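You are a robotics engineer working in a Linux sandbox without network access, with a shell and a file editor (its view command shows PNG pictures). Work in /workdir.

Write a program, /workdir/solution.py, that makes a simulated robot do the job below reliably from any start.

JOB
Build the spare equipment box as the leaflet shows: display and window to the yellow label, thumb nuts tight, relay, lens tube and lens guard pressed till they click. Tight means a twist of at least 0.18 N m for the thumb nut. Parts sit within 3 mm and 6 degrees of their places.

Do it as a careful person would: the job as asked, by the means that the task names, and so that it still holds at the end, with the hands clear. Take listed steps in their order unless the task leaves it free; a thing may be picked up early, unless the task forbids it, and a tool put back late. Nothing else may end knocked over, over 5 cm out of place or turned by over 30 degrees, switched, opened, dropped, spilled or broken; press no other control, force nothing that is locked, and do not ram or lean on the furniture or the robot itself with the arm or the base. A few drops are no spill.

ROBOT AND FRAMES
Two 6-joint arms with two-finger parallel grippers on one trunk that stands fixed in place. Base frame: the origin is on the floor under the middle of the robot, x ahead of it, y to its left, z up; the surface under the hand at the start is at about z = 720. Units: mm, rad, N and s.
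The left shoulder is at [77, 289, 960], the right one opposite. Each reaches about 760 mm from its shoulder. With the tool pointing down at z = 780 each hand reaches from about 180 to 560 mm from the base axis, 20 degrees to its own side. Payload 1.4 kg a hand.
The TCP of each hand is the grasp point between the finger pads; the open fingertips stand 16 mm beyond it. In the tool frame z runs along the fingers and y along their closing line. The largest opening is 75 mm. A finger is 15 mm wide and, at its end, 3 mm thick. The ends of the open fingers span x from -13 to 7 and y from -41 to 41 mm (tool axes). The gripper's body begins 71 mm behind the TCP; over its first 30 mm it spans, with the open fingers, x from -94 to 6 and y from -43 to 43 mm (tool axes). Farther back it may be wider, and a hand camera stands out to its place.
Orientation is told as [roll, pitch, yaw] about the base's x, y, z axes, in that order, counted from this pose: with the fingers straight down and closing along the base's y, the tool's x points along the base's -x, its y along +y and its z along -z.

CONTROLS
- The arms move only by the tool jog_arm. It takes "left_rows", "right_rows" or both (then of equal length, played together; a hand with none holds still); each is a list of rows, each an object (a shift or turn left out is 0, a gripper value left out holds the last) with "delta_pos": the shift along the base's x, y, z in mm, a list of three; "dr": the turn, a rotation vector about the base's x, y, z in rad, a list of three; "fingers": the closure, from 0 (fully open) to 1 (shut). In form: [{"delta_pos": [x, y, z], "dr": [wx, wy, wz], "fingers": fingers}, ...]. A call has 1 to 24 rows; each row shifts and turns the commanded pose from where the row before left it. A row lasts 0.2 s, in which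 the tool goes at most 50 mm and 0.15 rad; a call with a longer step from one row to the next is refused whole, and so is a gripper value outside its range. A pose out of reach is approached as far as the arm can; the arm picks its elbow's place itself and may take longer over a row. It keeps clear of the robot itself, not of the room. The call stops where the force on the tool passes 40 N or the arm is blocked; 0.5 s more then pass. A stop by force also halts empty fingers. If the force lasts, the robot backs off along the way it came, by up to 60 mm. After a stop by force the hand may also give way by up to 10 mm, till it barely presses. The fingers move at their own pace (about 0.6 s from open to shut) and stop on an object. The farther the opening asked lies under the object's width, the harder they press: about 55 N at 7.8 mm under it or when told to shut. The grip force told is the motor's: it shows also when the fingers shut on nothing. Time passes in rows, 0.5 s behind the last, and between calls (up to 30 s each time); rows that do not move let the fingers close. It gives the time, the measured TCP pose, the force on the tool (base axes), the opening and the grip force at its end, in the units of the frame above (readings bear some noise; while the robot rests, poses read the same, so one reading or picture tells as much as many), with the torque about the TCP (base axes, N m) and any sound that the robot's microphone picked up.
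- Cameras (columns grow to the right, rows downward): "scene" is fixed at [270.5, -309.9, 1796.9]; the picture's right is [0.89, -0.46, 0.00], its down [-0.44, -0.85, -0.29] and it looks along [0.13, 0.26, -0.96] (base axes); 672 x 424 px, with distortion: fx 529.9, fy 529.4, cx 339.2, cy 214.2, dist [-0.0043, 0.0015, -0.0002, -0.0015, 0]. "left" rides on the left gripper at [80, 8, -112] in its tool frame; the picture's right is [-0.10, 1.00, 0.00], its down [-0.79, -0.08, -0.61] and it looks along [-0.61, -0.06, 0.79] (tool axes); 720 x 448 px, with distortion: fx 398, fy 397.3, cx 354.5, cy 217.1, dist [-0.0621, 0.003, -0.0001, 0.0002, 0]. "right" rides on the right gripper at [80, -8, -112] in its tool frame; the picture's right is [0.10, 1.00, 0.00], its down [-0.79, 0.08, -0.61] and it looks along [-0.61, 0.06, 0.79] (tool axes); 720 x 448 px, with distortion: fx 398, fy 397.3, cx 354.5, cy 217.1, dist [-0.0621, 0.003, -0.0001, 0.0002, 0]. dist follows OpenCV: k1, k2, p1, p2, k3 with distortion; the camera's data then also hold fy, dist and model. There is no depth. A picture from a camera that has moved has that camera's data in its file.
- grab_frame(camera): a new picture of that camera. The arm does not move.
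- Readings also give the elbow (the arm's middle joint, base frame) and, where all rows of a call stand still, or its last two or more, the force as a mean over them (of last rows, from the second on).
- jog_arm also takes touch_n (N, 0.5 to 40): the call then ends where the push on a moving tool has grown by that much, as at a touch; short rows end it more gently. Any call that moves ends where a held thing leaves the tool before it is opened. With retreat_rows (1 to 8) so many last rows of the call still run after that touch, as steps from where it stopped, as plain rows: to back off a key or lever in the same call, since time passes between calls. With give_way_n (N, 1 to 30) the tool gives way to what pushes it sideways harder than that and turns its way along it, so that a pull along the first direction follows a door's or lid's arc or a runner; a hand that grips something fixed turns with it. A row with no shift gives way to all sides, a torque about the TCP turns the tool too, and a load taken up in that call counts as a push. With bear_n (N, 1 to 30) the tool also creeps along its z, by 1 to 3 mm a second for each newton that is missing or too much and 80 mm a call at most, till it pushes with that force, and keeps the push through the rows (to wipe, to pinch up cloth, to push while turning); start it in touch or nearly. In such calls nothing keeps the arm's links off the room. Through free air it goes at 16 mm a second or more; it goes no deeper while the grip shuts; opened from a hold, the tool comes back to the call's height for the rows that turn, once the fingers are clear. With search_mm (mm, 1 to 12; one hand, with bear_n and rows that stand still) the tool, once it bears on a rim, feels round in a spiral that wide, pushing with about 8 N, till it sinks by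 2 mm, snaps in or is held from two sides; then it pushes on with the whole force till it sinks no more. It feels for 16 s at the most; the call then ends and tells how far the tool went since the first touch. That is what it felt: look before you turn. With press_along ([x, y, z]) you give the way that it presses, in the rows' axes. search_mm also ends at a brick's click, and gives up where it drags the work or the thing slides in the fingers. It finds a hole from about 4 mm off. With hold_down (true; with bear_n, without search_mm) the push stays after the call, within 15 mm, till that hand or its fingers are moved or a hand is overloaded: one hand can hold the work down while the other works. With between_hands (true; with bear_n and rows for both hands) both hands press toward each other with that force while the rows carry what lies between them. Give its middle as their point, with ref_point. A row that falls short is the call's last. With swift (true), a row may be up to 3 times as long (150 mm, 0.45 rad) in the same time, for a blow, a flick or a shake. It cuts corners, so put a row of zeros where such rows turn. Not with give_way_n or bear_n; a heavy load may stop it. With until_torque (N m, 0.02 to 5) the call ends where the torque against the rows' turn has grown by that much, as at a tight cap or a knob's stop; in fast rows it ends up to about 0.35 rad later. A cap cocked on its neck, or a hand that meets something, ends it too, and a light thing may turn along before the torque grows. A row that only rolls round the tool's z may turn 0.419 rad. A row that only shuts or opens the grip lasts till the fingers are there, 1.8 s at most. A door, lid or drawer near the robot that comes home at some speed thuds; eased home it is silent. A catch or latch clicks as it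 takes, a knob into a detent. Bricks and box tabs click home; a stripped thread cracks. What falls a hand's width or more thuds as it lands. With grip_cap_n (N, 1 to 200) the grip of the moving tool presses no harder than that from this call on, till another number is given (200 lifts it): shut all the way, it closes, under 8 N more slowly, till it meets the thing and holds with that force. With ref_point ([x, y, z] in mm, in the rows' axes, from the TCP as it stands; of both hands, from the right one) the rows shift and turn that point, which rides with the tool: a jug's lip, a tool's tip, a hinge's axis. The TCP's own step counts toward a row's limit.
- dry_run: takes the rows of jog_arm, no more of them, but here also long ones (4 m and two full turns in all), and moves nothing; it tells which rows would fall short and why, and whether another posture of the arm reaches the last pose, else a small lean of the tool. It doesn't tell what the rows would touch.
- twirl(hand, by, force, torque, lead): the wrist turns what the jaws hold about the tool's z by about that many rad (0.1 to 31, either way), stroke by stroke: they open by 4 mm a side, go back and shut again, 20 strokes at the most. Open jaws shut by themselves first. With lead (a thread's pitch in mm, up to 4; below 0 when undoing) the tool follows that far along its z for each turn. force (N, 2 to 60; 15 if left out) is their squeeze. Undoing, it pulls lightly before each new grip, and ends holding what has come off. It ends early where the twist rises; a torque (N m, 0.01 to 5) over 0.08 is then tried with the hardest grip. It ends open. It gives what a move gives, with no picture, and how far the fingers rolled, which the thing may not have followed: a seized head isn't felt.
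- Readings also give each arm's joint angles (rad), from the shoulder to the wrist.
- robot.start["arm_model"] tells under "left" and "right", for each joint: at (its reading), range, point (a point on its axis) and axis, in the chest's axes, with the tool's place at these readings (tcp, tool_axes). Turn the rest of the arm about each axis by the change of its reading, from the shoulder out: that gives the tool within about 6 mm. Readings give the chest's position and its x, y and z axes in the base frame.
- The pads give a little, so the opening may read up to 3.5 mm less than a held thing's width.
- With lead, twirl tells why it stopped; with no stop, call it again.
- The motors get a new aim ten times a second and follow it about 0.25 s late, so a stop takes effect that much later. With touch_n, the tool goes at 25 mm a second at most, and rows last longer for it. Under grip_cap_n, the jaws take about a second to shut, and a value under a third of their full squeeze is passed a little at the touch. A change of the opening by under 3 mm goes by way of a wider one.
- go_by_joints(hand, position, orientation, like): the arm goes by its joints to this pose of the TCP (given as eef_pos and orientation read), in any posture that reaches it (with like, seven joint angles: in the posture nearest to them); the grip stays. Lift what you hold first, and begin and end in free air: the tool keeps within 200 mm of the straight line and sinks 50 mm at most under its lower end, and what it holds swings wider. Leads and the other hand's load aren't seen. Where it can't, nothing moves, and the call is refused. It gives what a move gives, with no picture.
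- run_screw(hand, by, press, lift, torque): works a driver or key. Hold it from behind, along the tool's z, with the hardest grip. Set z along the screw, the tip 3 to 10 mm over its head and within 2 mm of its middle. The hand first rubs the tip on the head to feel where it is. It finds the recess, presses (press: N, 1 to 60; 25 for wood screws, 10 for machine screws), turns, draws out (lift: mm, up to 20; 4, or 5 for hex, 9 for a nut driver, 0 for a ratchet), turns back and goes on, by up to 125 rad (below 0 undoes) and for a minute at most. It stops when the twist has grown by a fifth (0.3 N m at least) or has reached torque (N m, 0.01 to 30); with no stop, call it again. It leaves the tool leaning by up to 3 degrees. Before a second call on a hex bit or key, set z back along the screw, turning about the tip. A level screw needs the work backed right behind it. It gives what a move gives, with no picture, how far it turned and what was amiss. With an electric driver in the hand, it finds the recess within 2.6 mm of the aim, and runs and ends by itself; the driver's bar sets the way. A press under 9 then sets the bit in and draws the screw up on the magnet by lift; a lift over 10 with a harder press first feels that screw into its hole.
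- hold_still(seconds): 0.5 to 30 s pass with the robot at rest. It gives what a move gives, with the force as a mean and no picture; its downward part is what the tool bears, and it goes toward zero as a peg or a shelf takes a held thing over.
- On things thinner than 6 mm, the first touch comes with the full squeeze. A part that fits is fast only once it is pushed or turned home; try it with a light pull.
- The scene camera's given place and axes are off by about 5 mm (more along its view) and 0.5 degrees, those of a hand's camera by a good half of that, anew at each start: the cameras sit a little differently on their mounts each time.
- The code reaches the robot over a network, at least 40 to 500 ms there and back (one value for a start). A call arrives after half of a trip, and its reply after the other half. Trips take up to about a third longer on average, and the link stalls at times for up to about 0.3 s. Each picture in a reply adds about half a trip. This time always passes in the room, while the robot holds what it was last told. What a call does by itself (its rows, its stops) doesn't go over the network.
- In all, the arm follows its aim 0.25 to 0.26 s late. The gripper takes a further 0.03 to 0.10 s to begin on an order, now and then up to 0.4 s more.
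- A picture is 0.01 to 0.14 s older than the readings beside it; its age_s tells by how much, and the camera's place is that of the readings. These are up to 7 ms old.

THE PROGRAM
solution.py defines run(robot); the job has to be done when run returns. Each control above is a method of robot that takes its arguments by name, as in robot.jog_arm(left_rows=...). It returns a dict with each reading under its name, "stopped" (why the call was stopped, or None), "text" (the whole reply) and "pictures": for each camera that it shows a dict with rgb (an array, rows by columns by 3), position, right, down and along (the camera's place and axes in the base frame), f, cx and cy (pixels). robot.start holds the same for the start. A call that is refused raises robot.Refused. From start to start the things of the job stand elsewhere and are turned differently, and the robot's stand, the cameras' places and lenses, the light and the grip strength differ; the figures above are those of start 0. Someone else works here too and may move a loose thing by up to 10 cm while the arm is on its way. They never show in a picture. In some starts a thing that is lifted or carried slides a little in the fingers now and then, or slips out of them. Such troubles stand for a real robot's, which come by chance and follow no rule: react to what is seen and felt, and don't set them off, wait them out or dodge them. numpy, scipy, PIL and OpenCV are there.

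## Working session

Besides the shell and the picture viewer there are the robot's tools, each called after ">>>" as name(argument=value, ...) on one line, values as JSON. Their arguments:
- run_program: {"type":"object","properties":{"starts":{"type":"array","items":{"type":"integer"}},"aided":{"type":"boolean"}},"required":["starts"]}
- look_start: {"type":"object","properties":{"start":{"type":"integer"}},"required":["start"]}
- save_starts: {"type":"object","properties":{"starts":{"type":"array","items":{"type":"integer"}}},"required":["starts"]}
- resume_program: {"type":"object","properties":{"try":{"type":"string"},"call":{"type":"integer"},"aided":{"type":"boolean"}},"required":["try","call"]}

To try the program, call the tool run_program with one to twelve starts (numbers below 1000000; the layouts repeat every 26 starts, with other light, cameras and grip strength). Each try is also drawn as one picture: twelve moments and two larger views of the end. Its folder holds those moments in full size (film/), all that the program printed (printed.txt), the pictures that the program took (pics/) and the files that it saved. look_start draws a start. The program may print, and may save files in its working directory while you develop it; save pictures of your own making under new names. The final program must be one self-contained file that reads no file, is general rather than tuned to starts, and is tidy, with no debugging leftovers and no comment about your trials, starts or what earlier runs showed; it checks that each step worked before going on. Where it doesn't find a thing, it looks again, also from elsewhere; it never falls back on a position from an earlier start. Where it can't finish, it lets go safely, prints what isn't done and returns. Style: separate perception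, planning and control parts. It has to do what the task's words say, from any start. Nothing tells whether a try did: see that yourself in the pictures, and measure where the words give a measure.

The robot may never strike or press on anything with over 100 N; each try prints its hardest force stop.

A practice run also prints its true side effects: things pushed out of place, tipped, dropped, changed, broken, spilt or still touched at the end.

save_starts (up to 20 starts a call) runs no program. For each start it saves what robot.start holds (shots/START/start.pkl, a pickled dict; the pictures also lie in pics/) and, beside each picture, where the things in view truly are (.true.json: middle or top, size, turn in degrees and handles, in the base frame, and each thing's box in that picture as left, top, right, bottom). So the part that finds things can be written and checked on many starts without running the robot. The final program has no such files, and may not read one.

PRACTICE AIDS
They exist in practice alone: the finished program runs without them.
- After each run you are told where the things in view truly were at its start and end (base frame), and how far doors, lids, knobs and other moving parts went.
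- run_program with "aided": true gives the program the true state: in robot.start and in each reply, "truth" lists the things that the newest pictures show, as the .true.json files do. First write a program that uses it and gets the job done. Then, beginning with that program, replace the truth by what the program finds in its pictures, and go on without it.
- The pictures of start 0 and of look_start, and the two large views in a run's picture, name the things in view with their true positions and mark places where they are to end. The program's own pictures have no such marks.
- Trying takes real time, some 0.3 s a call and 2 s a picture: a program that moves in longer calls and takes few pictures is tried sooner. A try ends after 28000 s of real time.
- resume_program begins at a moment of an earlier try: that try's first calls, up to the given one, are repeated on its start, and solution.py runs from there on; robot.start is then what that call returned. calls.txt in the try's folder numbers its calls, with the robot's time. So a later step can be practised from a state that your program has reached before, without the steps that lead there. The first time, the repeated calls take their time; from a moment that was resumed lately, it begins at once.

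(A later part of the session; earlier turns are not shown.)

```bash
cd /workdir; for s in 81 85 87 65 71 77; do echo "=== $s"; grep -aE "FAR|DROP|LOCATE|righting|RESULT|GAVE UP" runs/032_start$s/log.txt | cut -c1-210; done
```

```text
=== 81
[62 112s] FAR tube#10 703
[80 174s] FAR plate#5 639
[97 204s] DROP nut#18
[109 232s] GAVE UP drop the nut slipped from the fingers
[113 239s]  LOCATE nut#18 2 w0.35 (array([ 461.1, -125.7,  752. ]), 'lean0') true ([353.0, -218.0, 732.0], [725.0, 740.0], 0) 5.6s
[115 250s]  LOCATE nut#18 3 w0.33 (array([ 353.6, -217.4,  735. ]), 'lean0') true ([353.0, -218.0, 732.0], [725.0, 740.0], 0) 8.5s
[119 273s]  LOCATE nut#18 4 w0.42 (array([ 353.7, -217.3,  735. ]), 'lean0') true ([353.0, -218.0, 732.0], [725.0, 740.0], 0) 11.8s
[119 273s] righting M(nut#18 G(right w25 t0 h16 o45 c0.0 at[ 354. -215.  748.] ) -> P([ 302. -164.  720.] y13) h29) 72
[137 318s] RESULT nut True P([ 303.3 -163.6  720. ] y13) ([303.0, -164.0, 727.0], 0)
[137 318s] DROP guard#20
[147 334s] GAVE UP drop the guard slipped from the fingers
[151 342s]  LOCATE guard#20 2 w0.43 (array([ 474.8, -107.3,  726.6]), 'lean0') true None 4.7s
[153 353s]  LOCATE guard#20 3 w0.56 (array([ 474.8, -107.3,  726.6]), 'lean0') true None 5.2s
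[153 353s] RESULT guard True P([ 474.8 -107.2  720. ] y-0) None
[153 353s] DROP damper#3
[164 383s] GAVE UP drop the damper slipped from the fingers
[168 389s]  LOCATE damper#3 2 w0.37 (array([465.6, 134.3, 727.4]), 'lean0') true ([464.0, 134.0, 727.0], [720.0, 735.0], 0) 3.6s
[170 399s]  LOCATE damper#3 3 w0.49 (array([465.5, 134.3, 727.4]), 'lean0') true ([464.0, 134.0, 727.0], [720.0, 735.0], 0) 6.0s
[175 421s]  LOCATE damper#3 4 w0.49 (array([465.5, 134.3, 727.4]), 'lean0') true ([464.0, 134.0, 727.0], [720.0, 735.0], 0) 7.0s
[175 421s] RESULT damper True P([465.6 134.1 720. ] y0) ([464.0, 134.0, 727.0], 0)
[175 421s] DROP drier#9
[188 457s] GAVE UP drop the drier slipped from the fingers
[195 474s]  LOCATE drier#9 2 w0.55 (array([581.3,  48.9, 736.4]), 'lean0') true ([580.0, 49.0, 737.0], [720.0, 754.0], 0) 2.2s
[195 474s] RESULT drier True P([581.5  49.  720. ] y0) ([580.0, 49.0, 737.0], 0)
[195 474s] DROP tube#10
[207 502s] GAVE UP drop the tube slipped from the fingers
[213 518s]  LOCATE tube#10 2 w0.57 (array([479.5, 115.4, 731.9]), 'lean0') true None 0.4s
[213 518s] RESULT tube True P([479.6 115.4 720. ] y0) None
[213 518s] DROP sleeve#11
[225 543s] GAVE UP drop the sleeve slipped from the fingers
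[231 558s]  LOCATE sleeve#11 2 w0.68 (array([359.9, 146.1, 742.8]), 'lean0') true ([358.0, 146.0, 743.0], [720.0, 766.0], 0) 1.6s
[231 558s] RESULT sleeve True P([359.8 146.  720. ] y0) ([358.0, 146.0, 743.0], 0)
[231 558s] DROP cell#8
[244 586s] GAVE UP drop the cell slipped from the fingers
[250 601s]  LOCATE cell#8 2 w0.53 (array([378.5,  31.4, 726.8]), 'lean90') true ([377.0, 31.0, 727.0], [717.0, 737.0], 90) 1.6s
[250 601s] righting M(cell#8 G(left w13.600000000000023 t0 h-28 o34 c0.0 at[379.  31. 738.] ) -> P([349.6  50.7 726.8] y-41 LEAN90) h-41) 18
[274 649s]    LOCATE cell#8 2 w0.54 (array([361.3,  40.5, 726.8]), 'lean90') true ([360.0, 41.0, 727.0], [718.0, 736.0], 90) 1.4s
[274 649s] righting M(cell#8 G(right w13.600000000000023 t52 h139 o34 c4.8 at[367.  36. 737.] ) -> P([338.  16. 720.] y-56) h124) 18
[298 707s]    LOCATE cell#8 2 w0.66 (array([339.4,  15. , 736.4]), 'lean0') true ([338.0, 15.0, 737.0], [720.0, 753.0], 0) 0.8s
[298 707s] RESULT cell True P([339.7  15.3 720. ] y0) ([338.0, 15.0, 737.0], 0)
[298 707s] DROP gauge#6
[308 724s] GAVE UP drop the gauge slipped from the fingers
[312 731s]  LOCATE gauge#6 2 w0.68 (array([ 551.3, -167.6,  740.8]), 'lean0') true ([550.0, -167.0, 741.0], [720.0, 763.0], 0) 10.7s
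[314 745s] RESULT gauge True P([ 551.3 -167.6  720. ] y-16) ([550.0, -167.0, 741.0], 0)
[314 745s] DROP hood#15
[324 761s] GAVE UP drop the hood slipped from the fingers
[328 768s]  LOCATE hood#15 2 w0.56 (array([ 634.3, -191.7,  753.5]), 'lean0') true ([634.0, -191.0, 755.0], [720.0, 790.0], 0) 12.0s
[328 768s] RESULT hood True P([ 634.5 -191.9  720. ] y-103) ([634.0, -191.0, 755.0], 0)
[328 768s] DROP plate#5
[338 799s] GAVE UP drop the plate slipped from the fingers
[342 805s]  LOCATE plate#5 2 w0.70 (array([ 447.6, -211.5,  744.3]), 'lean15') true ([447.0, -211.0, 745.0], [720.0, 771.0], 15) 13.6s
[346 828s]  LOCATE gauge#6 2 w0.57 (array([ 546.9, -166.9,  740.8]), 'lean0') true ([546.0, -167.0, 741.0], [720.0, 763.0], 0) 12.5s
[360 880s] righting M(plate#5 G(right w46.7 t0 h38 o67 c0.2 at[ 429. -193.  759.] ) -> P([ 434. -200.  720.] y-165) h15) 83
[376 908s] righting M(plate#5 G(right w46.7 t0 h38 o67 c0.2 at[ 429. -193.  759.] ) -> P([ 446. -212.  720.] y-167) h13) 83
[396 944s]  LOCATE plate#5 2 w0.37 (array([ 445. , -213.6,  727.3]), 'lean0') true ([444.0, -214.0, 727.0], [720.0, 735.0], 0) 10.7s
[398 960s]  LOCATE plate#5 3 w0.50 (array([ 445. , -213.6,  727.3]), 'lean0') true ([444.0, -214.0, 727.0], [720.0, 735.0], 0) 22.6s
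[398 960s] RESULT plate True P([ 445.  -213.6  720. ] y-143) ([444.0, -214.0, 727.0], 0)
=== 85
[62 94s] FAR guard#20 704
[75 145s] GAVE UP far guard the guard is not where it was
[75 145s] FAR drier#9 685
[75 145s] GAVE UP far drier the drier is out of reach
[75 145s] DROP nut#16
[87 174s] GAVE UP drop the nut slipped from the fingers
[91 179s]  LOCATE nut#16 2 w0.29 (array([ 443.9, -187.2,  729.5]), 'lean0') true ([445.0, -187.0, 727.0], [720.0, 735.0], 0) 6.2s
[93 191s]  LOCATE nut#16 3 w0.40 (array([ 444.4, -186.4,  727. ]), 'lean0') true ([445.0, -187.0, 727.0], [720.0, 735.0], 0) 8.7s
[97 212s]  LOCATE nut#16 4 w0.47 (array([ 444.5, -186.3,  727. ]), 'lean0') true ([445.0, -187.0, 727.0], [720.0, 735.0], 0) 12.7s
[161 334s]   LOCATE guard#20 30 w0.65 (array([792.9,  19.4, 732.9]), 'lean90') true None 27.1s
[161 334s] RESULT nut True P([ 444.8 -186.7  720. ] y0) ([445.0, -187.0, 727.0], 0)
[161 334s] DROP sleeve#13
[173 380s] GAVE UP drop the sleeve slipped from the fingers
[179 394s]  LOCATE sleeve#13 2 w0.67 (array([397.2,  63.3, 742.8]), 'lean0') true ([398.0, 64.0, 743.0], [720.0, 766.0], 0) 3.0s
[179 394s] RESULT sleeve True P([397.   63.1 720. ] y-0) ([398.0, 64.0, 743.0], 0)
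[179 394s] DROP damper#2
[191 418s] GAVE UP drop the damper slipped from the fingers
[197 432s]  LOCATE damper#2 2 w0.64 (array([401.3, 116.9, 727.4]), 'lean0') true ([403.0, 117.0, 727.0], [720.0, 735.0], 0) 1.2s
[197 432s] RESULT damper True P([401.4 117.  720. ] y0) ([403.0, 117.0, 727.0], 0)
[197 432s] DROP cell#8
[207 445s] GAVE UP drop the cell slipped from the fingers
[211 452s]  LOCATE cell#8 2 w0.60 (array([ 546.6, -127.8,  726.8]), 'lean90') true ([547.0, -128.0, 727.0], [719.0, 735.0], 90) 0.9s
[211 452s] righting M(cell#8 G(right w32.700000000000045 t0 h123 o53 c4.9 at[ 546. -127.  738.] ) -> P([447.3 -99.7 726.8] y-95 LEAN90) h-5) 12
[232 482s]    LOCATE cell#8 2 w0.58 (array([ 446.8, -114.3,  726.8]), 'lean90') true ([447.0, -116.0, 727.0], [719.0, 735.0], 90) 0.8s
[232 482s] righting M(cell#8 G(right w13.60000000000008 t10 h86 o34 c1.0 at[ 447. -116.  739.] ) -> P([ 449.  -132.1  726.8] y100 LEAN90) h100) 12
[252 506s]    LOCATE cell#8 2 w0.63 (array([ 444. , -116.6,  726.8]), 'lean90') true ([445.0, -118.0, 727.0], [720.0, 734.0], 90) 0.7s
[252 506s] righting M(cell#8 G(left w13.60000000000008 t52 h281 o27 c4.3 at[ 443. -110.  737.] ) -> P([338.  16. 720.] y59) h-121) 15
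[277 556s]    LOCATE cell#8 2 w0.30 (array([339.1,  16.8, 736.4]), 'lean0') true ([340.0, 17.0, 737.0], [720.0, 753.0], 180) 1.6s
[280 569s]    LOCATE cell#8 3 w0.29 (array([339. ,  16.7, 736.4]), 'lean0') true ([340.0, 17.0, 737.0], [720.0, 753.0], 180) 2.3s
[282 576s]    LOCATE cell#8 4 w0.31 (array([339.1,  16.8, 738.6]), 'lean0') true ([340.0, 17.0, 737.0], [720.0, 753.0], 180) 2.5s
[282 576s] RESULT cell True P([339.2  17.1 722.3] y0) ([340.0, 17.0, 737.0], 180)
[282 576s] DROP drier#9
[282 576s] RESULT drier True P([ 720.  -113.7  720. ] y-0) ([720.0, -114.0, 737.0], 0)
[282 576s] DROP relay#7
[288 594s] GAVE UP drop the relay is not where it was
[293 602s]  LOCATE relay#7 2 w0.58 (array([ 381.2, -484.3,  735. ]), 'lean0') true None 2.6s
[293 602s] RESULT relay True P([ 381.3 -484.3  720. ] y105) None
[293 602s] DROP gauge#6
[303 618s] GAVE UP drop the gauge slipped from the fingers
[307 624s]  LOCATE gauge#6 2 w0.61 (array([ 543.5, -259.7,  747.2]), 'lean12') true ([542.0, -259.0, 748.0], [720.0, 777.0], 13) 15.6s
[307 624s] righting M(gauge#6 G(right w39.5 t0 h40 o60 c0.1 at[ 541. -260.  760.] ) -> P([ 410. -296.  720.] y1) h1) 54
[327 663s]    LOCATE gauge#6 2 w0.50 (array([ 411.1, -295.5,  740.8]), 'lean0') true ([411.0, -295.0, 741.0], [720.0, 763.0], 0) 16.1s
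[331 694s] RESULT gauge True P([ 411.1 -295.5  720. ] y-178) ([411.0, -295.0, 741.0], 0)
[331 694s] DROP guard#20
[331 694s] righting None 0
[331 694s] righting None 0
[331 694s] GAVE UP guard the guard is out of reach
[331 694s] RESULT guard None P([794.2  24.8 732.9] y-108 LEAN90) None
[331 694s] DROP hood#15
[343 719s] GAVE UP drop the hood slipped from the fingers
[347 727s]  LOCATE hood#15 2 w0.59 (array([ 658.6, -247.1,  763.1]), 'lean10') true ([659.0, -247.0, 765.0], [720.0, 809.0], 10) 10.4s
[347 727s] righting M(hood#15 G(right w15 t35 h-36 o35 c2.3 at[ 663. -232.  803.] ) -> P([ 398. -596.  720.] y-41) h-41) 6
[368 766s]    LOCATE hood#15 2 w0.57 (array([ 398. , -595.1,  753.5]), 'lean0') true ([397.0, -594.0, 755.0], [720.0, 790.0], 0) 8.2s
[368 766s] RESULT hood True P([ 398.  -595.1  720. ] y-41) ([397.0, -594.0, 755.0], 0)
[368 766s] DROP tube#10
[378 789s] GAVE UP drop the tube slipped from the fingers
[384 805s]  LOCATE tube#10 2 w0.17 (array([ 661.2, -114.6,  747.1]), 'lean90') true None 1.0s
[389 820s]  LOCATE tube#10 3 w0.62 (array([ 653.3, -114.2,  747.1]), 'lean90') true None 1.3s
[389 820s] righting None 20
[389 820s] righting None 20
[389 820s] GAVE UP tube the tube is out of reach
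[389 820s] RESULT tube None P([ 663.7 -107.4  747.1] y-148 LEAN90) None
=== 87
[62 101s] FAR sleeve#14 742
[62 101s] GAVE UP far sleeve the sleeve is out of reach
[62 101s] FAR cell#8 675
[79 157s] DROP hood#15
[89 171s] GAVE UP drop the hood slipped from the fingers
[93 177s]  LOCATE hood#15 2 w0.26 (array([ 391.4, -191.8,  753.5]), 'lean0') true ([392.0, -193.0, 755.0], [720.0, 790.0], 0) 13.1s
[95 196s]  LOCATE hood#15 3 w0.34 (array([ 391.5, -191.8,  753.5]), 'lean0') true ([392.0, -193.0, 755.0], [720.0, 790.0], 0) 18.1s
[99 226s]  LOCATE hood#15 4 w0.37 (array([ 391.5, -191.8,  753.5]), 'lean0') true ([392.0, -193.0, 755.0], [720.0, 790.0], 0) 26.5s
[99 226s] RESULT hood True P([ 391.6 -191.8  720. ] y103) ([392.0, -193.0, 755.0], 0)
[99 226s] DROP guard#20
[109 267s] GAVE UP drop the guard slipped from the fingers
[115 281s]  LOCATE guard#20 2 w0.45 (array([362.5, -22.7, 726.6]), 'lean0') true None 4.0s
[119 298s]  LOCATE guard#20 3 w0.57 (array([362.5, -22.6, 726.6]), 'lean0') true None 3.7s
[119 298s] RESULT guard True P([362.5 -22.5 720. ] y-0) None
[119 298s] DROP plate#5
[131 329s] GAVE UP drop the plate slipped from the fingers
[138 347s]  LOCATE plate#5 2 w0.71 (array([665.4,   7.2, 727.3]), 'lean0') true ([666.0, 7.0, 727.0], [720.0, 735.0], 0) 11.3s
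[138 347s] RESULT plate True P([665.2   7.2 720. ] y-63) ([666.0, 7.0, 727.0], 0)
[138 347s] DROP drier#9
[148 373s] GAVE UP drop the drier slipped from the fingers
[154 387s]  LOCATE drier#9 2 w0.49 (array([371.2, 132.8, 728.8]), 'lean90') true ([371.0, 132.0, 729.0], [716.0, 742.0], 90) 2.0s
[158 401s]  LOCATE drier#9 3 w0.55 (array([371.2, 132.7, 728.8]), 'lean90') true ([371.0, 132.0, 729.0], [716.0, 742.0], 90) 1.8s
[158 401s] righting M(drier#9 G(left w17.600000000000023 t-38 h103 o38 c3.8 at[370. 138. 738.] ) -> P([362.  148.  752.8] y117 LEAN180) h-72) 12
[181 449s]    LOCATE drier#9 2 w0.53 (array([362.8, 147.1, 736.4]), 'lean0') true ([363.0, 146.0, 737.0], [720.0, 754.0], 0) 0.9s
[181 449s] RESULT drier True P([362.8 147.3 720. ] y-0) ([363.0, 146.0, 737.0], 0)
[181 449s] DROP relay#7
[192 468s] GAVE UP drop the relay slipped from the fingers
[196 474s]  LOCATE relay#7 2 w0.47 (array([ 658.7, -106.9,  731.5]), 'lean90') true None 2.8s
[198 482s]  LOCATE relay#7 3 w0.58 (array([ 658.6, -106.9,  731.5]), 'lean90') true None 5.5s
[198 482s] righting None 16
[198 482s] righting None 16
[198 482s] GAVE UP relay the relay is out of reach
[198 482s] RESULT relay None P([ 673.5 -106.8  731.6] y-180 LEAN90) None
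[198 482s] DROP damper#4
[208 501s] GAVE UP drop the damper slipped from the fingers
[212 507s]  LOCATE damper#4 2 w0.33 (array([411.1, -66.8, 728.2]), 'lean0') true ([411.0, -67.0, 727.0], [720.0, 735.0], 0) 2.1s
[214 514s]  LOCATE damper#4 3 w0.43 (array([411.2, -66.6, 727.4]), 'lean0') true ([411.0, -67.0, 727.0], [720.0, 735.0], 0) 2.8s
[218 529s]  LOCATE damper#4 4 w0.52 (array([411.2, -66.6, 727.4]), 'lean0') true ([411.0, -67.0, 727.0], [720.0, 735.0], 0) 3.9s
[218 529s] RESULT damper True P([411.2 -66.6 720. ] y-0) ([411.0, -67.0, 727.0], 0)
[218 529s] DROP nut#17
[230 554s] GAVE UP drop the nut slipped from the fingers
[234 560s]  LOCATE nut#17 2 w0.40 (array([ 494.5, -227.8,  727. ]), 'lean0') true ([666.0, -159.0, 727.0], [720.0, 735.0], 0) 5.4s
[236 571s]  LOCATE nut#17 3 w0.46 (array([ 494.6, -227.8,  727. ]), 'lean0') true ([666.0, -159.0, 727.0], [720.0, 735.0], 0) 5.6s
[240 590s]  LOCATE nut#17 4 w0.51 (array([ 494.6, -227.8,  727. ]), 'lean0') true ([666.0, -159.0, 727.0], [720.0, 735.0], 0) 7.4s
[240 590s] RESULT nut True P([ 494.6 -227.8  720. ] y-0) ([666.0, -159.0, 727.0], 0)
[240 590s] DROP gauge#6
[253 625s] GAVE UP drop the gauge slipped from the fingers
[257 634s]  LOCATE gauge#6 2 w0.61 (array([ 547.2, -170. ,  760. ]), 'lean0') true ([547.0, -171.0, 761.0], [740.0, 783.0], 0) 15.7s
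[261 656s] righting M(gauge#6 G(right w9.5 t10 h15 o30 c3.5 at[ 546. -170.  793.] ) -> P([ 434. -344.  720.] y107) h-7) 68
[277 675s] RESULT gauge True P([ 433.4 -344.3  720. ] y107) ([434.0, -345.0, 741.0], 0)
[277 675s] DROP sleeve#13
[288 696s] GAVE UP drop the sleeve slipped from the fingers
[294 710s]  LOCATE sleeve#13 2 w0.64 (array([346.2,  38.9, 742.8]), 'lean0') true ([346.0, 38.0, 743.0], [720.0, 766.0], 0) 2.9s
[294 710s] RESULT sleeve True P([346.1  38.8 720. ] y-0) ([346.0, 38.0, 743.0], 0)
[294 710s] DROP tube#10
[304 726s] GAVE UP drop the tube slipped from the fingers
[309 740s]  LOCATE tube#10 2 w0.50 (array([426.5,  -4.9, 731.9]), 'lean0') true None 1.2s
[313 754s]  LOCATE tube#10 3 w0.55 (array([426.5,  -4.9, 731.9]), 'lean0') true None 0.8s
[313 754s] RESULT tube True P([426.5  -4.9 720. ] y-0) None
[313 754s] DROP cell#8
[323 769s] GAVE UP drop the cell slipped from the fingers
[327 775s]  LOCATE cell#8 2 w0.42 (array([ 529. , -274.2,  726.8]), 'lean90') true ([531.0, -275.0, 727.0], [719.0, 735.0], 90) 2.4s
[329 783s]  LOCATE cell#8 3 w0.45 (array([ 529. , -274.3,  726.8]), 'lean90') true ([531.0, -275.0, 727.0], [719.0, 735.0], 90) 3.7s
[333 800s]  LOCATE cell#8 4 w0.48 (array([ 530.4, -273.9,  726.8]), 'lean90') true ([531.0, -275.0, 727.0], [719.0, 735.0], 90) 4.3s
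[333 800s] righting M(cell#8 G(right w13.60000000000008 t0 h15 o34 c0.0 at[ 531. -274.  738.] ) -> P([ 505.9 -279.7  726.8] y-89 LEAN90) h-89) 9
< truncated lines 189-199 >
...726.8]), 'lean90') true ([506.0, -310.0, 727.0], [719.0, 735.0], 90) 19.3s
[588 1316s] righting M(cell#8 G(right w13.60000000000008 t0 h269 o34 c0.7 at[ 506. -309.  738.] ) -> P([ 522.3 -320.7  726.8] y177 LEAN90) h-3) 9
[608 1365s]    LOCATE cell#8 2 w0.42 (array([ 508.5, -321.2,  726.8]), 'lean90') true ([508.0, -322.0, 727.0], [718.0, 736.0], 90) 3.9s
[610 1375s]    LOCATE cell#8 3 w0.47 (array([ 508.4, -321.3,  726.8]), 'lean90') true ([508.0, -322.0, 727.0], [718.0, 736.0], 90) 5.6s
[672 1493s]     LOCATE cell#8 30 w0.45 (array([ 508.5, -321.4,  726.8]), 'lean90') true ([508.0, -322.0, 727.0], [718.0, 736.0], 90) 12.3s
[672 1493s] righting M(cell#8 G(right w13.60000000000008 t0 h-3 o34 c0.0 at[ 508. -322.  738.] ) -> P([ 506.7 -303.7  726.8] y-93 LEAN90) h-93) 9
[692 1536s]    LOCATE cell#8 2 w0.46 (array([ 506. , -317.3,  726.8]), 'lean90') true ([506.0, -318.0, 727.0], [717.0, 737.0], 90) 2.8s
[694 1545s]    LOCATE cell#8 3 w0.48 (array([ 506.2, -315.7,  726.8]), 'lean90') true ([506.0, -318.0, 727.0], [717.0, 737.0], 90) 3.3s
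[756 1658s]     LOCATE cell#8 30 w0.42 (array([ 506.5, -315.7,  726.8]), 'lean90') true ([506.0, -318.0, 727.0], [717.0, 737.0], 90) 13.2s
[756 1658s] righting M(cell#8 G(right w13.600000000000023 t0 h87 o34 c0.6 at[ 506. -316.  738.] ) -> P([ 506.7 -303.7  726.8] y-93 LEAN90) h-93) 9
[779 1713s]    LOCATE cell#8 2 w0.46 (array([ 505.7, -318.4,  726.8]), 'lean90') true ([506.0, -320.0, 727.0], [717.0, 736.0], 90) 2.3s
[781 1721s]    LOCATE cell#8 3 w0.46 (array([ 505.3, -318.7,  726.8]), 'lean90') true ([506.0, -320.0, 727.0], [717.0, 736.0], 90) 3.7s
[843 1834s]     LOCATE cell#8 30 w0.32 (array([ 505.4, -320.5,  726.8]), 'lean90') true ([506.0, -320.0, 727.0], [717.0, 736.0], 90) 8.0s
[843 1834s] righting M(cell#8 G(right w13.600000000000023 t-38 h-93 o34 c3.0 at[ 504. -327.  738.] ) -> P([ 506. -308.  720.] y-1) h-1) 9
[856 1865s] GAVE UP cell the right hand did not get to its place: stopped in row 6 (right hand): the force on the tool passed its limit at 46 N (the readings are from after the stop); the commanded pose is now 
[856 1865s] RESULT cell None P([ 505.5 -303.8  726.8] y-93 LEAN90) ([506.0, -308.0, 746.0], 170)
[869 1890s]    LOCATE cell#8 2 w0.46 (array([ 507. , -307.5,  726.8]), 'lean90') true ([507.0, -309.0, 727.0], [718.0, 736.0], 90) 1.3s
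[871 1897s]    LOCATE cell#8 3 w0.44 (array([ 506.7, -307.8,  726.8]), 'lean90') true ([507.0, -309.0, 727.0], [718.0, 736.0], 90) 1.7s
[933 2002s]     LOCATE cell#8 30 w0.38 (array([ 506.6, -307.5,  726.8]), 'lean90') true ([507.0, -309.0, 727.0], [718.0, 736.0], 90) 7.4s
=== 65
[62 90s] FAR sleeve#12 708
[81 149s] FAR sleeve#14 707
[98 174s] DROP cell#8
[110 194s] GAVE UP drop the cell slipped from the fingers
[116 208s]  LOCATE cell#8 2 w0.66 (array([ 370.6, -110.8,  736.4]), 'lean0') true ([371.0, -111.0, 737.0], [720.0, 753.0], 0) 1.0s
[116 208s] RESULT cell True P([ 370.8 -111.   720. ] y0) ([371.0, -111.0, 737.0], 0)
[116 208s] DROP relay#7
[129 234s] GAVE UP drop the relay slipped from the fingers
[133 243s]  LOCATE relay#7 2 w0.38 (array([ 472.2, -102.4,  735.1]), 'lean180') true None 5.7s
[138 263s]  LOCATE relay#7 3 w0.49 (array([ 472.1, -102.5,  735.1]), 'lean180') true None 7.6s
[142 283s]  LOCATE relay#7 4 w0.55 (array([ 472.1, -102.6,  735.1]), 'lean180') true None 7.5s
[142 283s] righting M(relay#7 G(right w17.299999999999955 t52 h46 o37 c3.1 at[ 467. -108.  741.] ) -> P([ 386.  -227.   731.6] y90 LEAN90) h-90) 12
[163 328s]    LOCATE relay#7 2 w0.40 (array([ 388.9, -212.7,  731.5]), 'lean90') true None 6.2s
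[165 340s]    LOCATE relay#7 3 w0.51 (array([ 389. , -212.6,  731.5]), 'lean90') true None 9.7s
[165 340s] righting M(relay#7 G(right w17.30000000000001 t-38 h-90 o37 c3.2 at[ 389. -219.  738.] ) -> P([ 386. -200.  720.] y-28) h-28) 15
[186 383s]    LOCATE relay#7 2 w0.44 (array([ 388. , -200.2,  735.1]), 'lean180') true None 7.0s
[188 395s]    LOCATE relay#7 3 w0.53 (array([ 387.8, -200.2,  735.1]), 'lean180') true None 9.3s
[188 395s] righting M(relay#7 G(left w17.300000000000043 t52 h-27 o37 c3.3 at[ 382. -197.  741.] ) -> P([323.   49.3 731.6] y78 LEAN90) h-102) 12
[212 455s]    LOCATE relay#7 2 w0.44 (array([327.6,  64.8, 731.5]), 'lean90') true None 5.0s
[216 472s]    LOCATE relay#7 3 w0.48 (array([327.5,  64.7, 732.1]), 'lean90') true None 4.6s
[218 482s]    LOCATE relay#7 4 w0.55 (array([327.7,  64.7, 731.5]), 'lean90') true None 7.0s
[218 482s] righting M(relay#7 G(left w17.30000000000001 t-38 h-100 o37 c2.5 at[327.  59. 738.] ) -> P([326.  76. 720.] y-85) h-85) 13
[241 525s]    LOCATE relay#7 2 w0.41 (array([326.6,  74.7, 735.1]), 'lean180') true None 3.7s
[245 540s]    LOCATE relay#7 3 w0.45 (array([326.6,  74.6, 735.1]), 'lean180') true None 4.5s
[247 550s]    LOCATE relay#7 4 w0.53 (array([326.7,  74.7, 735.5]), 'lean180') true None 6.0s
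[247 550s] righting M(relay#7 G(right w17.300000000000068 t52 h94 o37 c3.5 at[327.  68. 741.] ) -> P([309.7 -17.6 731.6] y107 LEAN90) h107) 12
[274 614s]    LOCATE relay#7 2 w0.38 (array([314.7, -32.9, 731.5]), 'lean90') true None 3.6s
[278 630s]    LOCATE relay#7 3 w0.51 (array([314.7, -32.9, 731.5]), 'lean90') true None 6.9s
[278 630s] righting M(relay#7 G(right w17.300000000000068 t52 h107 o37 c4.0 at[317. -39. 737.] ) -> P([314. -56. 720.] y-76) h104) 14
[307 696s]    LOCATE relay#7 2 w0.46 (array([313.5, -56.5, 735.1]), 'lean180') true None 4.3s
[311 712s]    LOCATE relay#7 3 w0.57 (array([313.4, -56.5, 735.1]), 'lean180') true None 4.6s
[311 712s] righting M(relay#7 G(right w17.299999999999955 t-38 h104 o37 c2.5 at[312. -51. 742.] ) -> P([313.7 -71.  731.6] y-91 LEAN90) h89) 14
[340 776s]    LOCATE relay#7 2 w0.47 (array([315.2, -55.5, 731.5]), 'lean90') true None 4.4s
[344 792s]    LOCATE relay#7 3 w0.56 (array([315.2, -55.5, 731.5]), 'lean90') true None 5.6s
[344 792s] righting M(relay#7 G(right w17.30000000000001 t52 h89 o37 c3.7 at[315. -62. 737.] ) -> P([314. -44. 720.] y-75) h105) 10
[373 859s]    LOCATE relay#7 2 w0.43 (array([314.8, -46.2, 735.1]), 'lean180') true None 5.2s
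[377 876s]    LOCATE relay#7 3 w0.54 (array([314.7, -46.2, 735.5]), 'lean180') true None 5.3s
[377 876s] righting M(relay#7 G(right w17.300000000000068 t-38 h105 o37 c2.6 at[313. -40. 742.] ) -> P([314.1 -59.  731.6] y90 LEAN90) h90) 15
[404 940s]    LOCATE relay#7 2 w0.47 (array([316.3, -43.1, 731.5]), 'lean90') true None 5.3s
[408 957s]    LOCATE relay#7 3 w0.58 (array([316.3, -43. , 731.5]), 'lean90') true None 4.8s
[408 957s] righting M(relay#7 G(right w17.299999999999955 t52 h90 o37 c3.7 at[316. -50. 737.] ) -> P([278. -32. 720.] y171) h-9) 10
[434 1019s]    LOCATE relay#7 2 w0.43 (array([277.4, -32.2, 735.1]), 'lean180') true None 10.9s
[438 1042s]    LOCATE relay#7 3 w0.55 (array([277.4, -32.2, 735.1]), 'lean180') true None 7.1s
[438 1042s] GAVE UP relay still not upright
[438 1042s] RESULT relay None P([277.5 -32.2 750.1] y0 LEAN180) None
=== 71
[62 94s] FAR relay#7 707
[62 94s] GAVE UP far relay the relay is out of reach
[62 94s] FAR damper#1 690
[78 148s] DROP hood#15
[88 160s] GAVE UP drop the hood slipped from the fingers
[92 166s]  LOCATE hood#15 2 w0.47 (array([ 609.4, -383.7,  753.5]), 'lean0') true ([610.0, -384.0, 755.0], [720.0, 790.0], 0) 9.0s
[94 180s]  LOCATE hood#15 3 w0.50 (array([ 609.4, -383.7,  753.5]), 'lean0') true ([610.0, -384.0, 755.0], [720.0, 790.0], 0) 11.4s
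[94 180s] RESULT hood True P([ 609.1 -383.6  720. ] y82) ([610.0, -384.0, 755.0], 0)
[94 180s] DROP plate#5
[106 216s] GAVE UP drop the plate slipped from the fingers
[112 232s]  LOCATE plate#5 2 w0.23 (array([578.8, -98.5, 746.6]), 'lean0') true ([581.0, -79.0, 794.0], [740.0, 848.0], 36) 11.1s
[114 249s]  LOCATE plate#5 3 w0.13 (array([576.1, -98.5, 746.6]), 'lean0') true ([581.0, -79.0, 794.0], [740.0, 848.0], 36) 16.2s
[118 279s]  LOCATE plate#5 4 w0.09 (array([ 555.5, -107.4,  777.3]), 'lean0') true ([581.0, -79.0, 794.0], [740.0, 848.0], 36) 18.3s
[120 301s]  LOCATE plate#5 5 w0.09 (array([575.2, -67.5, 746.6]), 'lean0') true ([581.0, -79.0, 794.0], [740.0, 848.0], 36) 26.3s
[182 429s]   LOCATE plate#5 30 w0.00 None true ([581.0, -79.0, 794.0], [740.0, 848.0], 36) 8.2s
[182 429s] GAVE UP plate lost
[182 429s] RESULT plate None P([ 520.1 -127.3  720. ] y-125) ([581.0, -79.0, 794.0], 36)
[182 429s] DROP sleeve#12
[193 455s] GAVE UP drop the sleeve slipped from the fingers
[199 468s]  LOCATE sleeve#12 2 w0.70 (array([376.6,  81. , 742.8]), 'lean0') true ([378.0, 81.0, 743.0], [720.0, 766.0], 0) 1.9s
[199 468s] RESULT sleeve True P([376.7  81.2 720. ] y-0) ([378.0, 81.0, 743.0], 0)
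[199 468s] DROP drier#9
[209 485s] GAVE UP drop the drier slipped from the fingers
[214 491s]  LOCATE drier#9 2 w0.51 (array([ 495.2, -135.3,  736.4]), 'lean0') true ([496.0, -136.0, 737.0], [720.0, 754.0], 0) 1.7s
[214 491s] RESULT drier True P([ 495.3 -135.1  720. ] y0) ([496.0, -136.0, 737.0], 0)
[214 491s] DROP damper#2
[225 513s] GAVE UP drop the damper slipped from the fingers
[231 526s]  LOCATE damper#2 2 w0.59 (array([456.9, 153.5, 727.4]), 'lean0') true ([458.0, 153.0, 727.0], [720.0, 735.0], 0) 1.2s
[231 526s] RESULT damper True P([457.1 153.6 720. ] y0) ([458.0, 153.0, 727.0], 0)
[231 526s] DROP cell#8
[243 549s] GAVE UP drop the cell slipped from the fingers
[250 572s]  LOCATE bracket#0 2 w0.08 (array([570.1,   6.9, 779.5]), 'lean0') true ([583.0, -67.0, 771.0], [720.0, 822.0], 0) 1.4s
[255 588s]  LOCATE bracket#0 3 w0.20 (array([577.4,  49. , 771.5]), 'lean0') true ([583.0, -67.0, 771.0], [720.0, 822.0], 0) 1.9s
[257 595s]  LOCATE bracket#0 4 w0.19 (array([577.4,  49. , 771.5]), 'lean0') true ([583.0, -67.0, 771.0], [720.0, 822.0], 0) 1.8s
[320 697s]   LOCATE bracket#0 30 w0.13 (array([610.9, 358.7, 779.5]), 'lean0') true ([583.0, -67.0, 771.0], [720.0, 822.0], 0) 11.5s
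[320 697s]   LOCATE cell#8 30 w0.76 (array([472. , 137.2, 736.4]), 'lean0') true ([473.0, 137.0, 737.0], [720.0, 753.0], 0) 7.5s
[326 734s]  LOCATE bracket#0 2 w0.16 (array([577.5,  49. , 771.5]), 'lean0') true ([583.0, -67.0, 771.0], [720.0, 822.0], 0) 1.9s
[331 749s]  LOCATE bracket#0 3 w0.17 (array([577.5,  49. , 771.5]), 'lean0') true ([583.0, -67.0, 771.0], [720.0, 822.0], 0) 2.5s
[333 757s]  LOCATE bracket#0 4 w0.17 (array([577.4,  48.9, 771.5]), 'lean0') true ([583.0, -67.0, 771.0], [720.0, 822.0], 0) 2.4s
[396 861s]   LOCATE bracket#0 30 w0.13 (array([622.2, 398.4, 771.5]), 'lean0') true ([583.0, -67.0, 771.0], [720.0, 822.0], 0) 12.6s
[402 892s]  LOCATE bracket#0 2 w0.17 (array([577.5,  48.9, 771.5]), 'lean0') true ([583.0, -67.0, 771.0], [720.0, 822.0], 0) 3.8s
[407 910s]  LOCATE bracket#0 3 w0.19 (array([577.5,  48.9, 771.5]), 'lean0') true ([583.0, -67.0, 771.0], [720.0, 822.0], 0) 4.4s
[409 920s]  LOCATE bracket#0 4 w0.17 (array([577.5,  48.9, 771.5]), 'lean0') true ([583.0, -67.0, 771.0], [720.0, 822.0], 0) 3.0s
[472 1031s]   LOCATE bracket#0 30 w0.13 (array([684.5, 391.2, 779.5]), 'lean0') true ([583.0, -67.0, 771.0], [720.0, 822.0], 0) 14.2s
[472 1031s] GAVE UP cell the bracket is not to be found
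[472 1031s] RESULT cell None P([472.2 137.3 720. ] y-0) ([473.0, 137.0, 737.0], 0)
=== 77
[62 95s] FAR drier#9 708
[78 148s] FAR sleeve#13 691
[96 178s] DROP guard#20
[106 191s] GAVE UP drop the guard slipped from the fingers
[112 207s]  LOCATE guard#20 2 w0.69 (array([609.4,  77. , 726.6]), 'lean0') true None 2.8s
[112 207s] RESULT guard True P([610.   77.2 720. ] y-0) None
[112 207s] DROP gauge#6
[122 226s] GAVE UP drop the gauge slipped from the fingers
[126 235s]  LOCATE gauge#6 2 w0.59 (array([ 342.9, -136.3,  739.4]), 'lean90') true ([343.0, -136.0, 740.0], [720.0, 760.0], 90) 17.9s
[126 235s] righting M(gauge#6 G(right w41.50000000000006 t0 h84 o62 c4.2 at[ 343. -136.  746.] ) -> P([ 381.6 -195.3  739.4] y22 LEAN90) h22) 6
[146 290s]    LOCATE gauge#6 2 w0.58 (array([ 375. , -175.8,  739.4]), 'lean90') true ([375.0, -176.0, 740.0], [720.0, 760.0], 90) 19.0s
[146 290s] righting M(gauge#6 G(right w41.50000000000006 t0 h21 o62 c4.0 at[ 375. -176.  746.] ) -> P([ 380.3 -219.8  739.4] y18 LEAN90) h18) 3
[166 345s]    LOCATE gauge#6 2 w0.58 (array([ 373.8, -200.5,  739.4]), 'lean90') true ([374.0, -200.0, 740.0], [720.0, 760.0], 90) 20.5s
[166 345s] righting M(gauge#6 G(right w41.50000000000006 t0 h17 o62 c4.0 at[ 374. -201.  746.] ) -> P([ 378.9 -244.2  739.4] y-166 LEAN90) h14) 3
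[186 399s]    LOCATE gauge#6 2 w0.57 (array([ 374.8, -223.9,  739.4]), 'lean90') true ([375.0, -224.0, 740.0], [720.0, 760.0], 90) 10.3s
[186 399s] righting M(gauge#6 G(right w41.50000000000006 t0 h14 o62 c4.0 at[ 375. -224.  746.] ) -> P([ 377.4 -268.5  739.4] y9 LEAN90) h9) 3
[206 438s]    LOCATE gauge#6 2 w0.61 (array([ 374.7, -247.7,  739.4]), 'lean90') true ([375.0, -247.0, 740.0], [720.0, 760.0], 90) 9.4s
[206 438s] righting M(gauge#6 G(right w41.5 t0 h10 o62 c4.0 at[ 375. -248.  746.] ) -> P([ 375.8 -292.7  739.4] y-175 LEAN90) h5) 3
[226 475s]    LOCATE gauge#6 2 w0.63 (array([ 375.1, -271.9,  739.4]), 'lean90') true ([375.0, -272.0, 740.0], [720.0, 760.0], 90) 9.3s
[226 475s] righting M(gauge#6 G(right w41.5 t0 h5 o62 c4.0 at[ 376. -272.  746.] ) -> P([ 374.3 -316.7  739.4] y1 LEAN90) h1) 3
[246 513s]    LOCATE gauge#6 2 w0.65 (array([ 375. , -296. ,  739.4]), 'lean90') true ([375.0, -296.0, 740.0], [720.0, 760.0], 90) 10.4s
[246 513s] righting M(gauge#6 G(right w41.5 t0 h1 o62 c4.0 at[ 376. -296.  746.] ) -> P([ 372.7 -340.7  739.4] y-4 LEAN90) h-4) 3
[266 555s]    LOCATE gauge#6 2 w0.66 (array([ 374.1, -319.9,  739.4]), 'lean90') true ([374.0, -320.0, 740.0], [720.0, 760.0], 90) 10.1s
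[266 555s] righting M(gauge#6 G(right w41.50000000000006 t0 h-3 o62 c4.0 at[ 375. -320.  746.] ) -> P([ 371.1 -364.5  739.4] y172 LEAN90) h-8) 3
[268 574s] GAVE UP gauge the gauge is not where it was
[268 574s] RESULT gauge None P([ 372.9 -340.6  739.4] y177 LEAN90) ([428.0, -331.0, 740.0], 90)
[268 574s] DROP plate#5
[280 596s] GAVE UP drop the plate slipped from the fingers
[284 604s]  LOCATE plate#5 2 w0.81 (array([589.8, 168.2, 742.2]), 'lean12') true ([591.0, 167.0, 742.0], [720.0, 765.0], 12) 10.7s
[284 604s] righting M(plate#5 G(left w3.5 t28 h-14 o24 c6.5 at[556. 140. 767.] ) -> P([338.  16. 720.] y-136) h-46) 34
[302 645s] righting M(plate#5 G(left w3.5 t28 h-14 o24 c6.5 at[556. 140. 767.] ) -> P([338.  16. 720.] y-136) h-46) 34
[322 670s]  LOCATE gauge#6 2 w0.66 (array([ 453.1, -336.6,  739.4]), 'lean90') true ([453.0, -337.0, 740.0], [720.0, 760.0], 90) 11.1s
[322 670s] righting M(plate#5 G(left w3.5 t28 h-14 o24 c6.5 at[556. 140. 767.] ) -> P([338.  16. 720.] y-136) h-46) 34
[345 725s]    LOCATE plate#5 2 w0.36 (array([338.4,  15.9, 727.3]), 'lean0') true ([339.0, 16.0, 727.0], [720.0, 735.0], 0) 12.1s
[348 748s]    LOCATE plate#5 3 w0.36 (array([338.4,  15.8, 727.3]), 'lean0') true ([339.0, 16.0, 727.0], [720.0, 735.0], 0) 15.4s
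[350 769s]    LOCATE plate#5 4 w0.45 (array([338.4,  15.9, 727.3]), 'lean0') true ([339.0, 16.0, 727.0], [720.0, 735.0], 0) 26.2s
[350 769s] RESULT plate True P([338.4  16.  720. ] y-136) ([339.0, 16.0, 727.0], 0)
```

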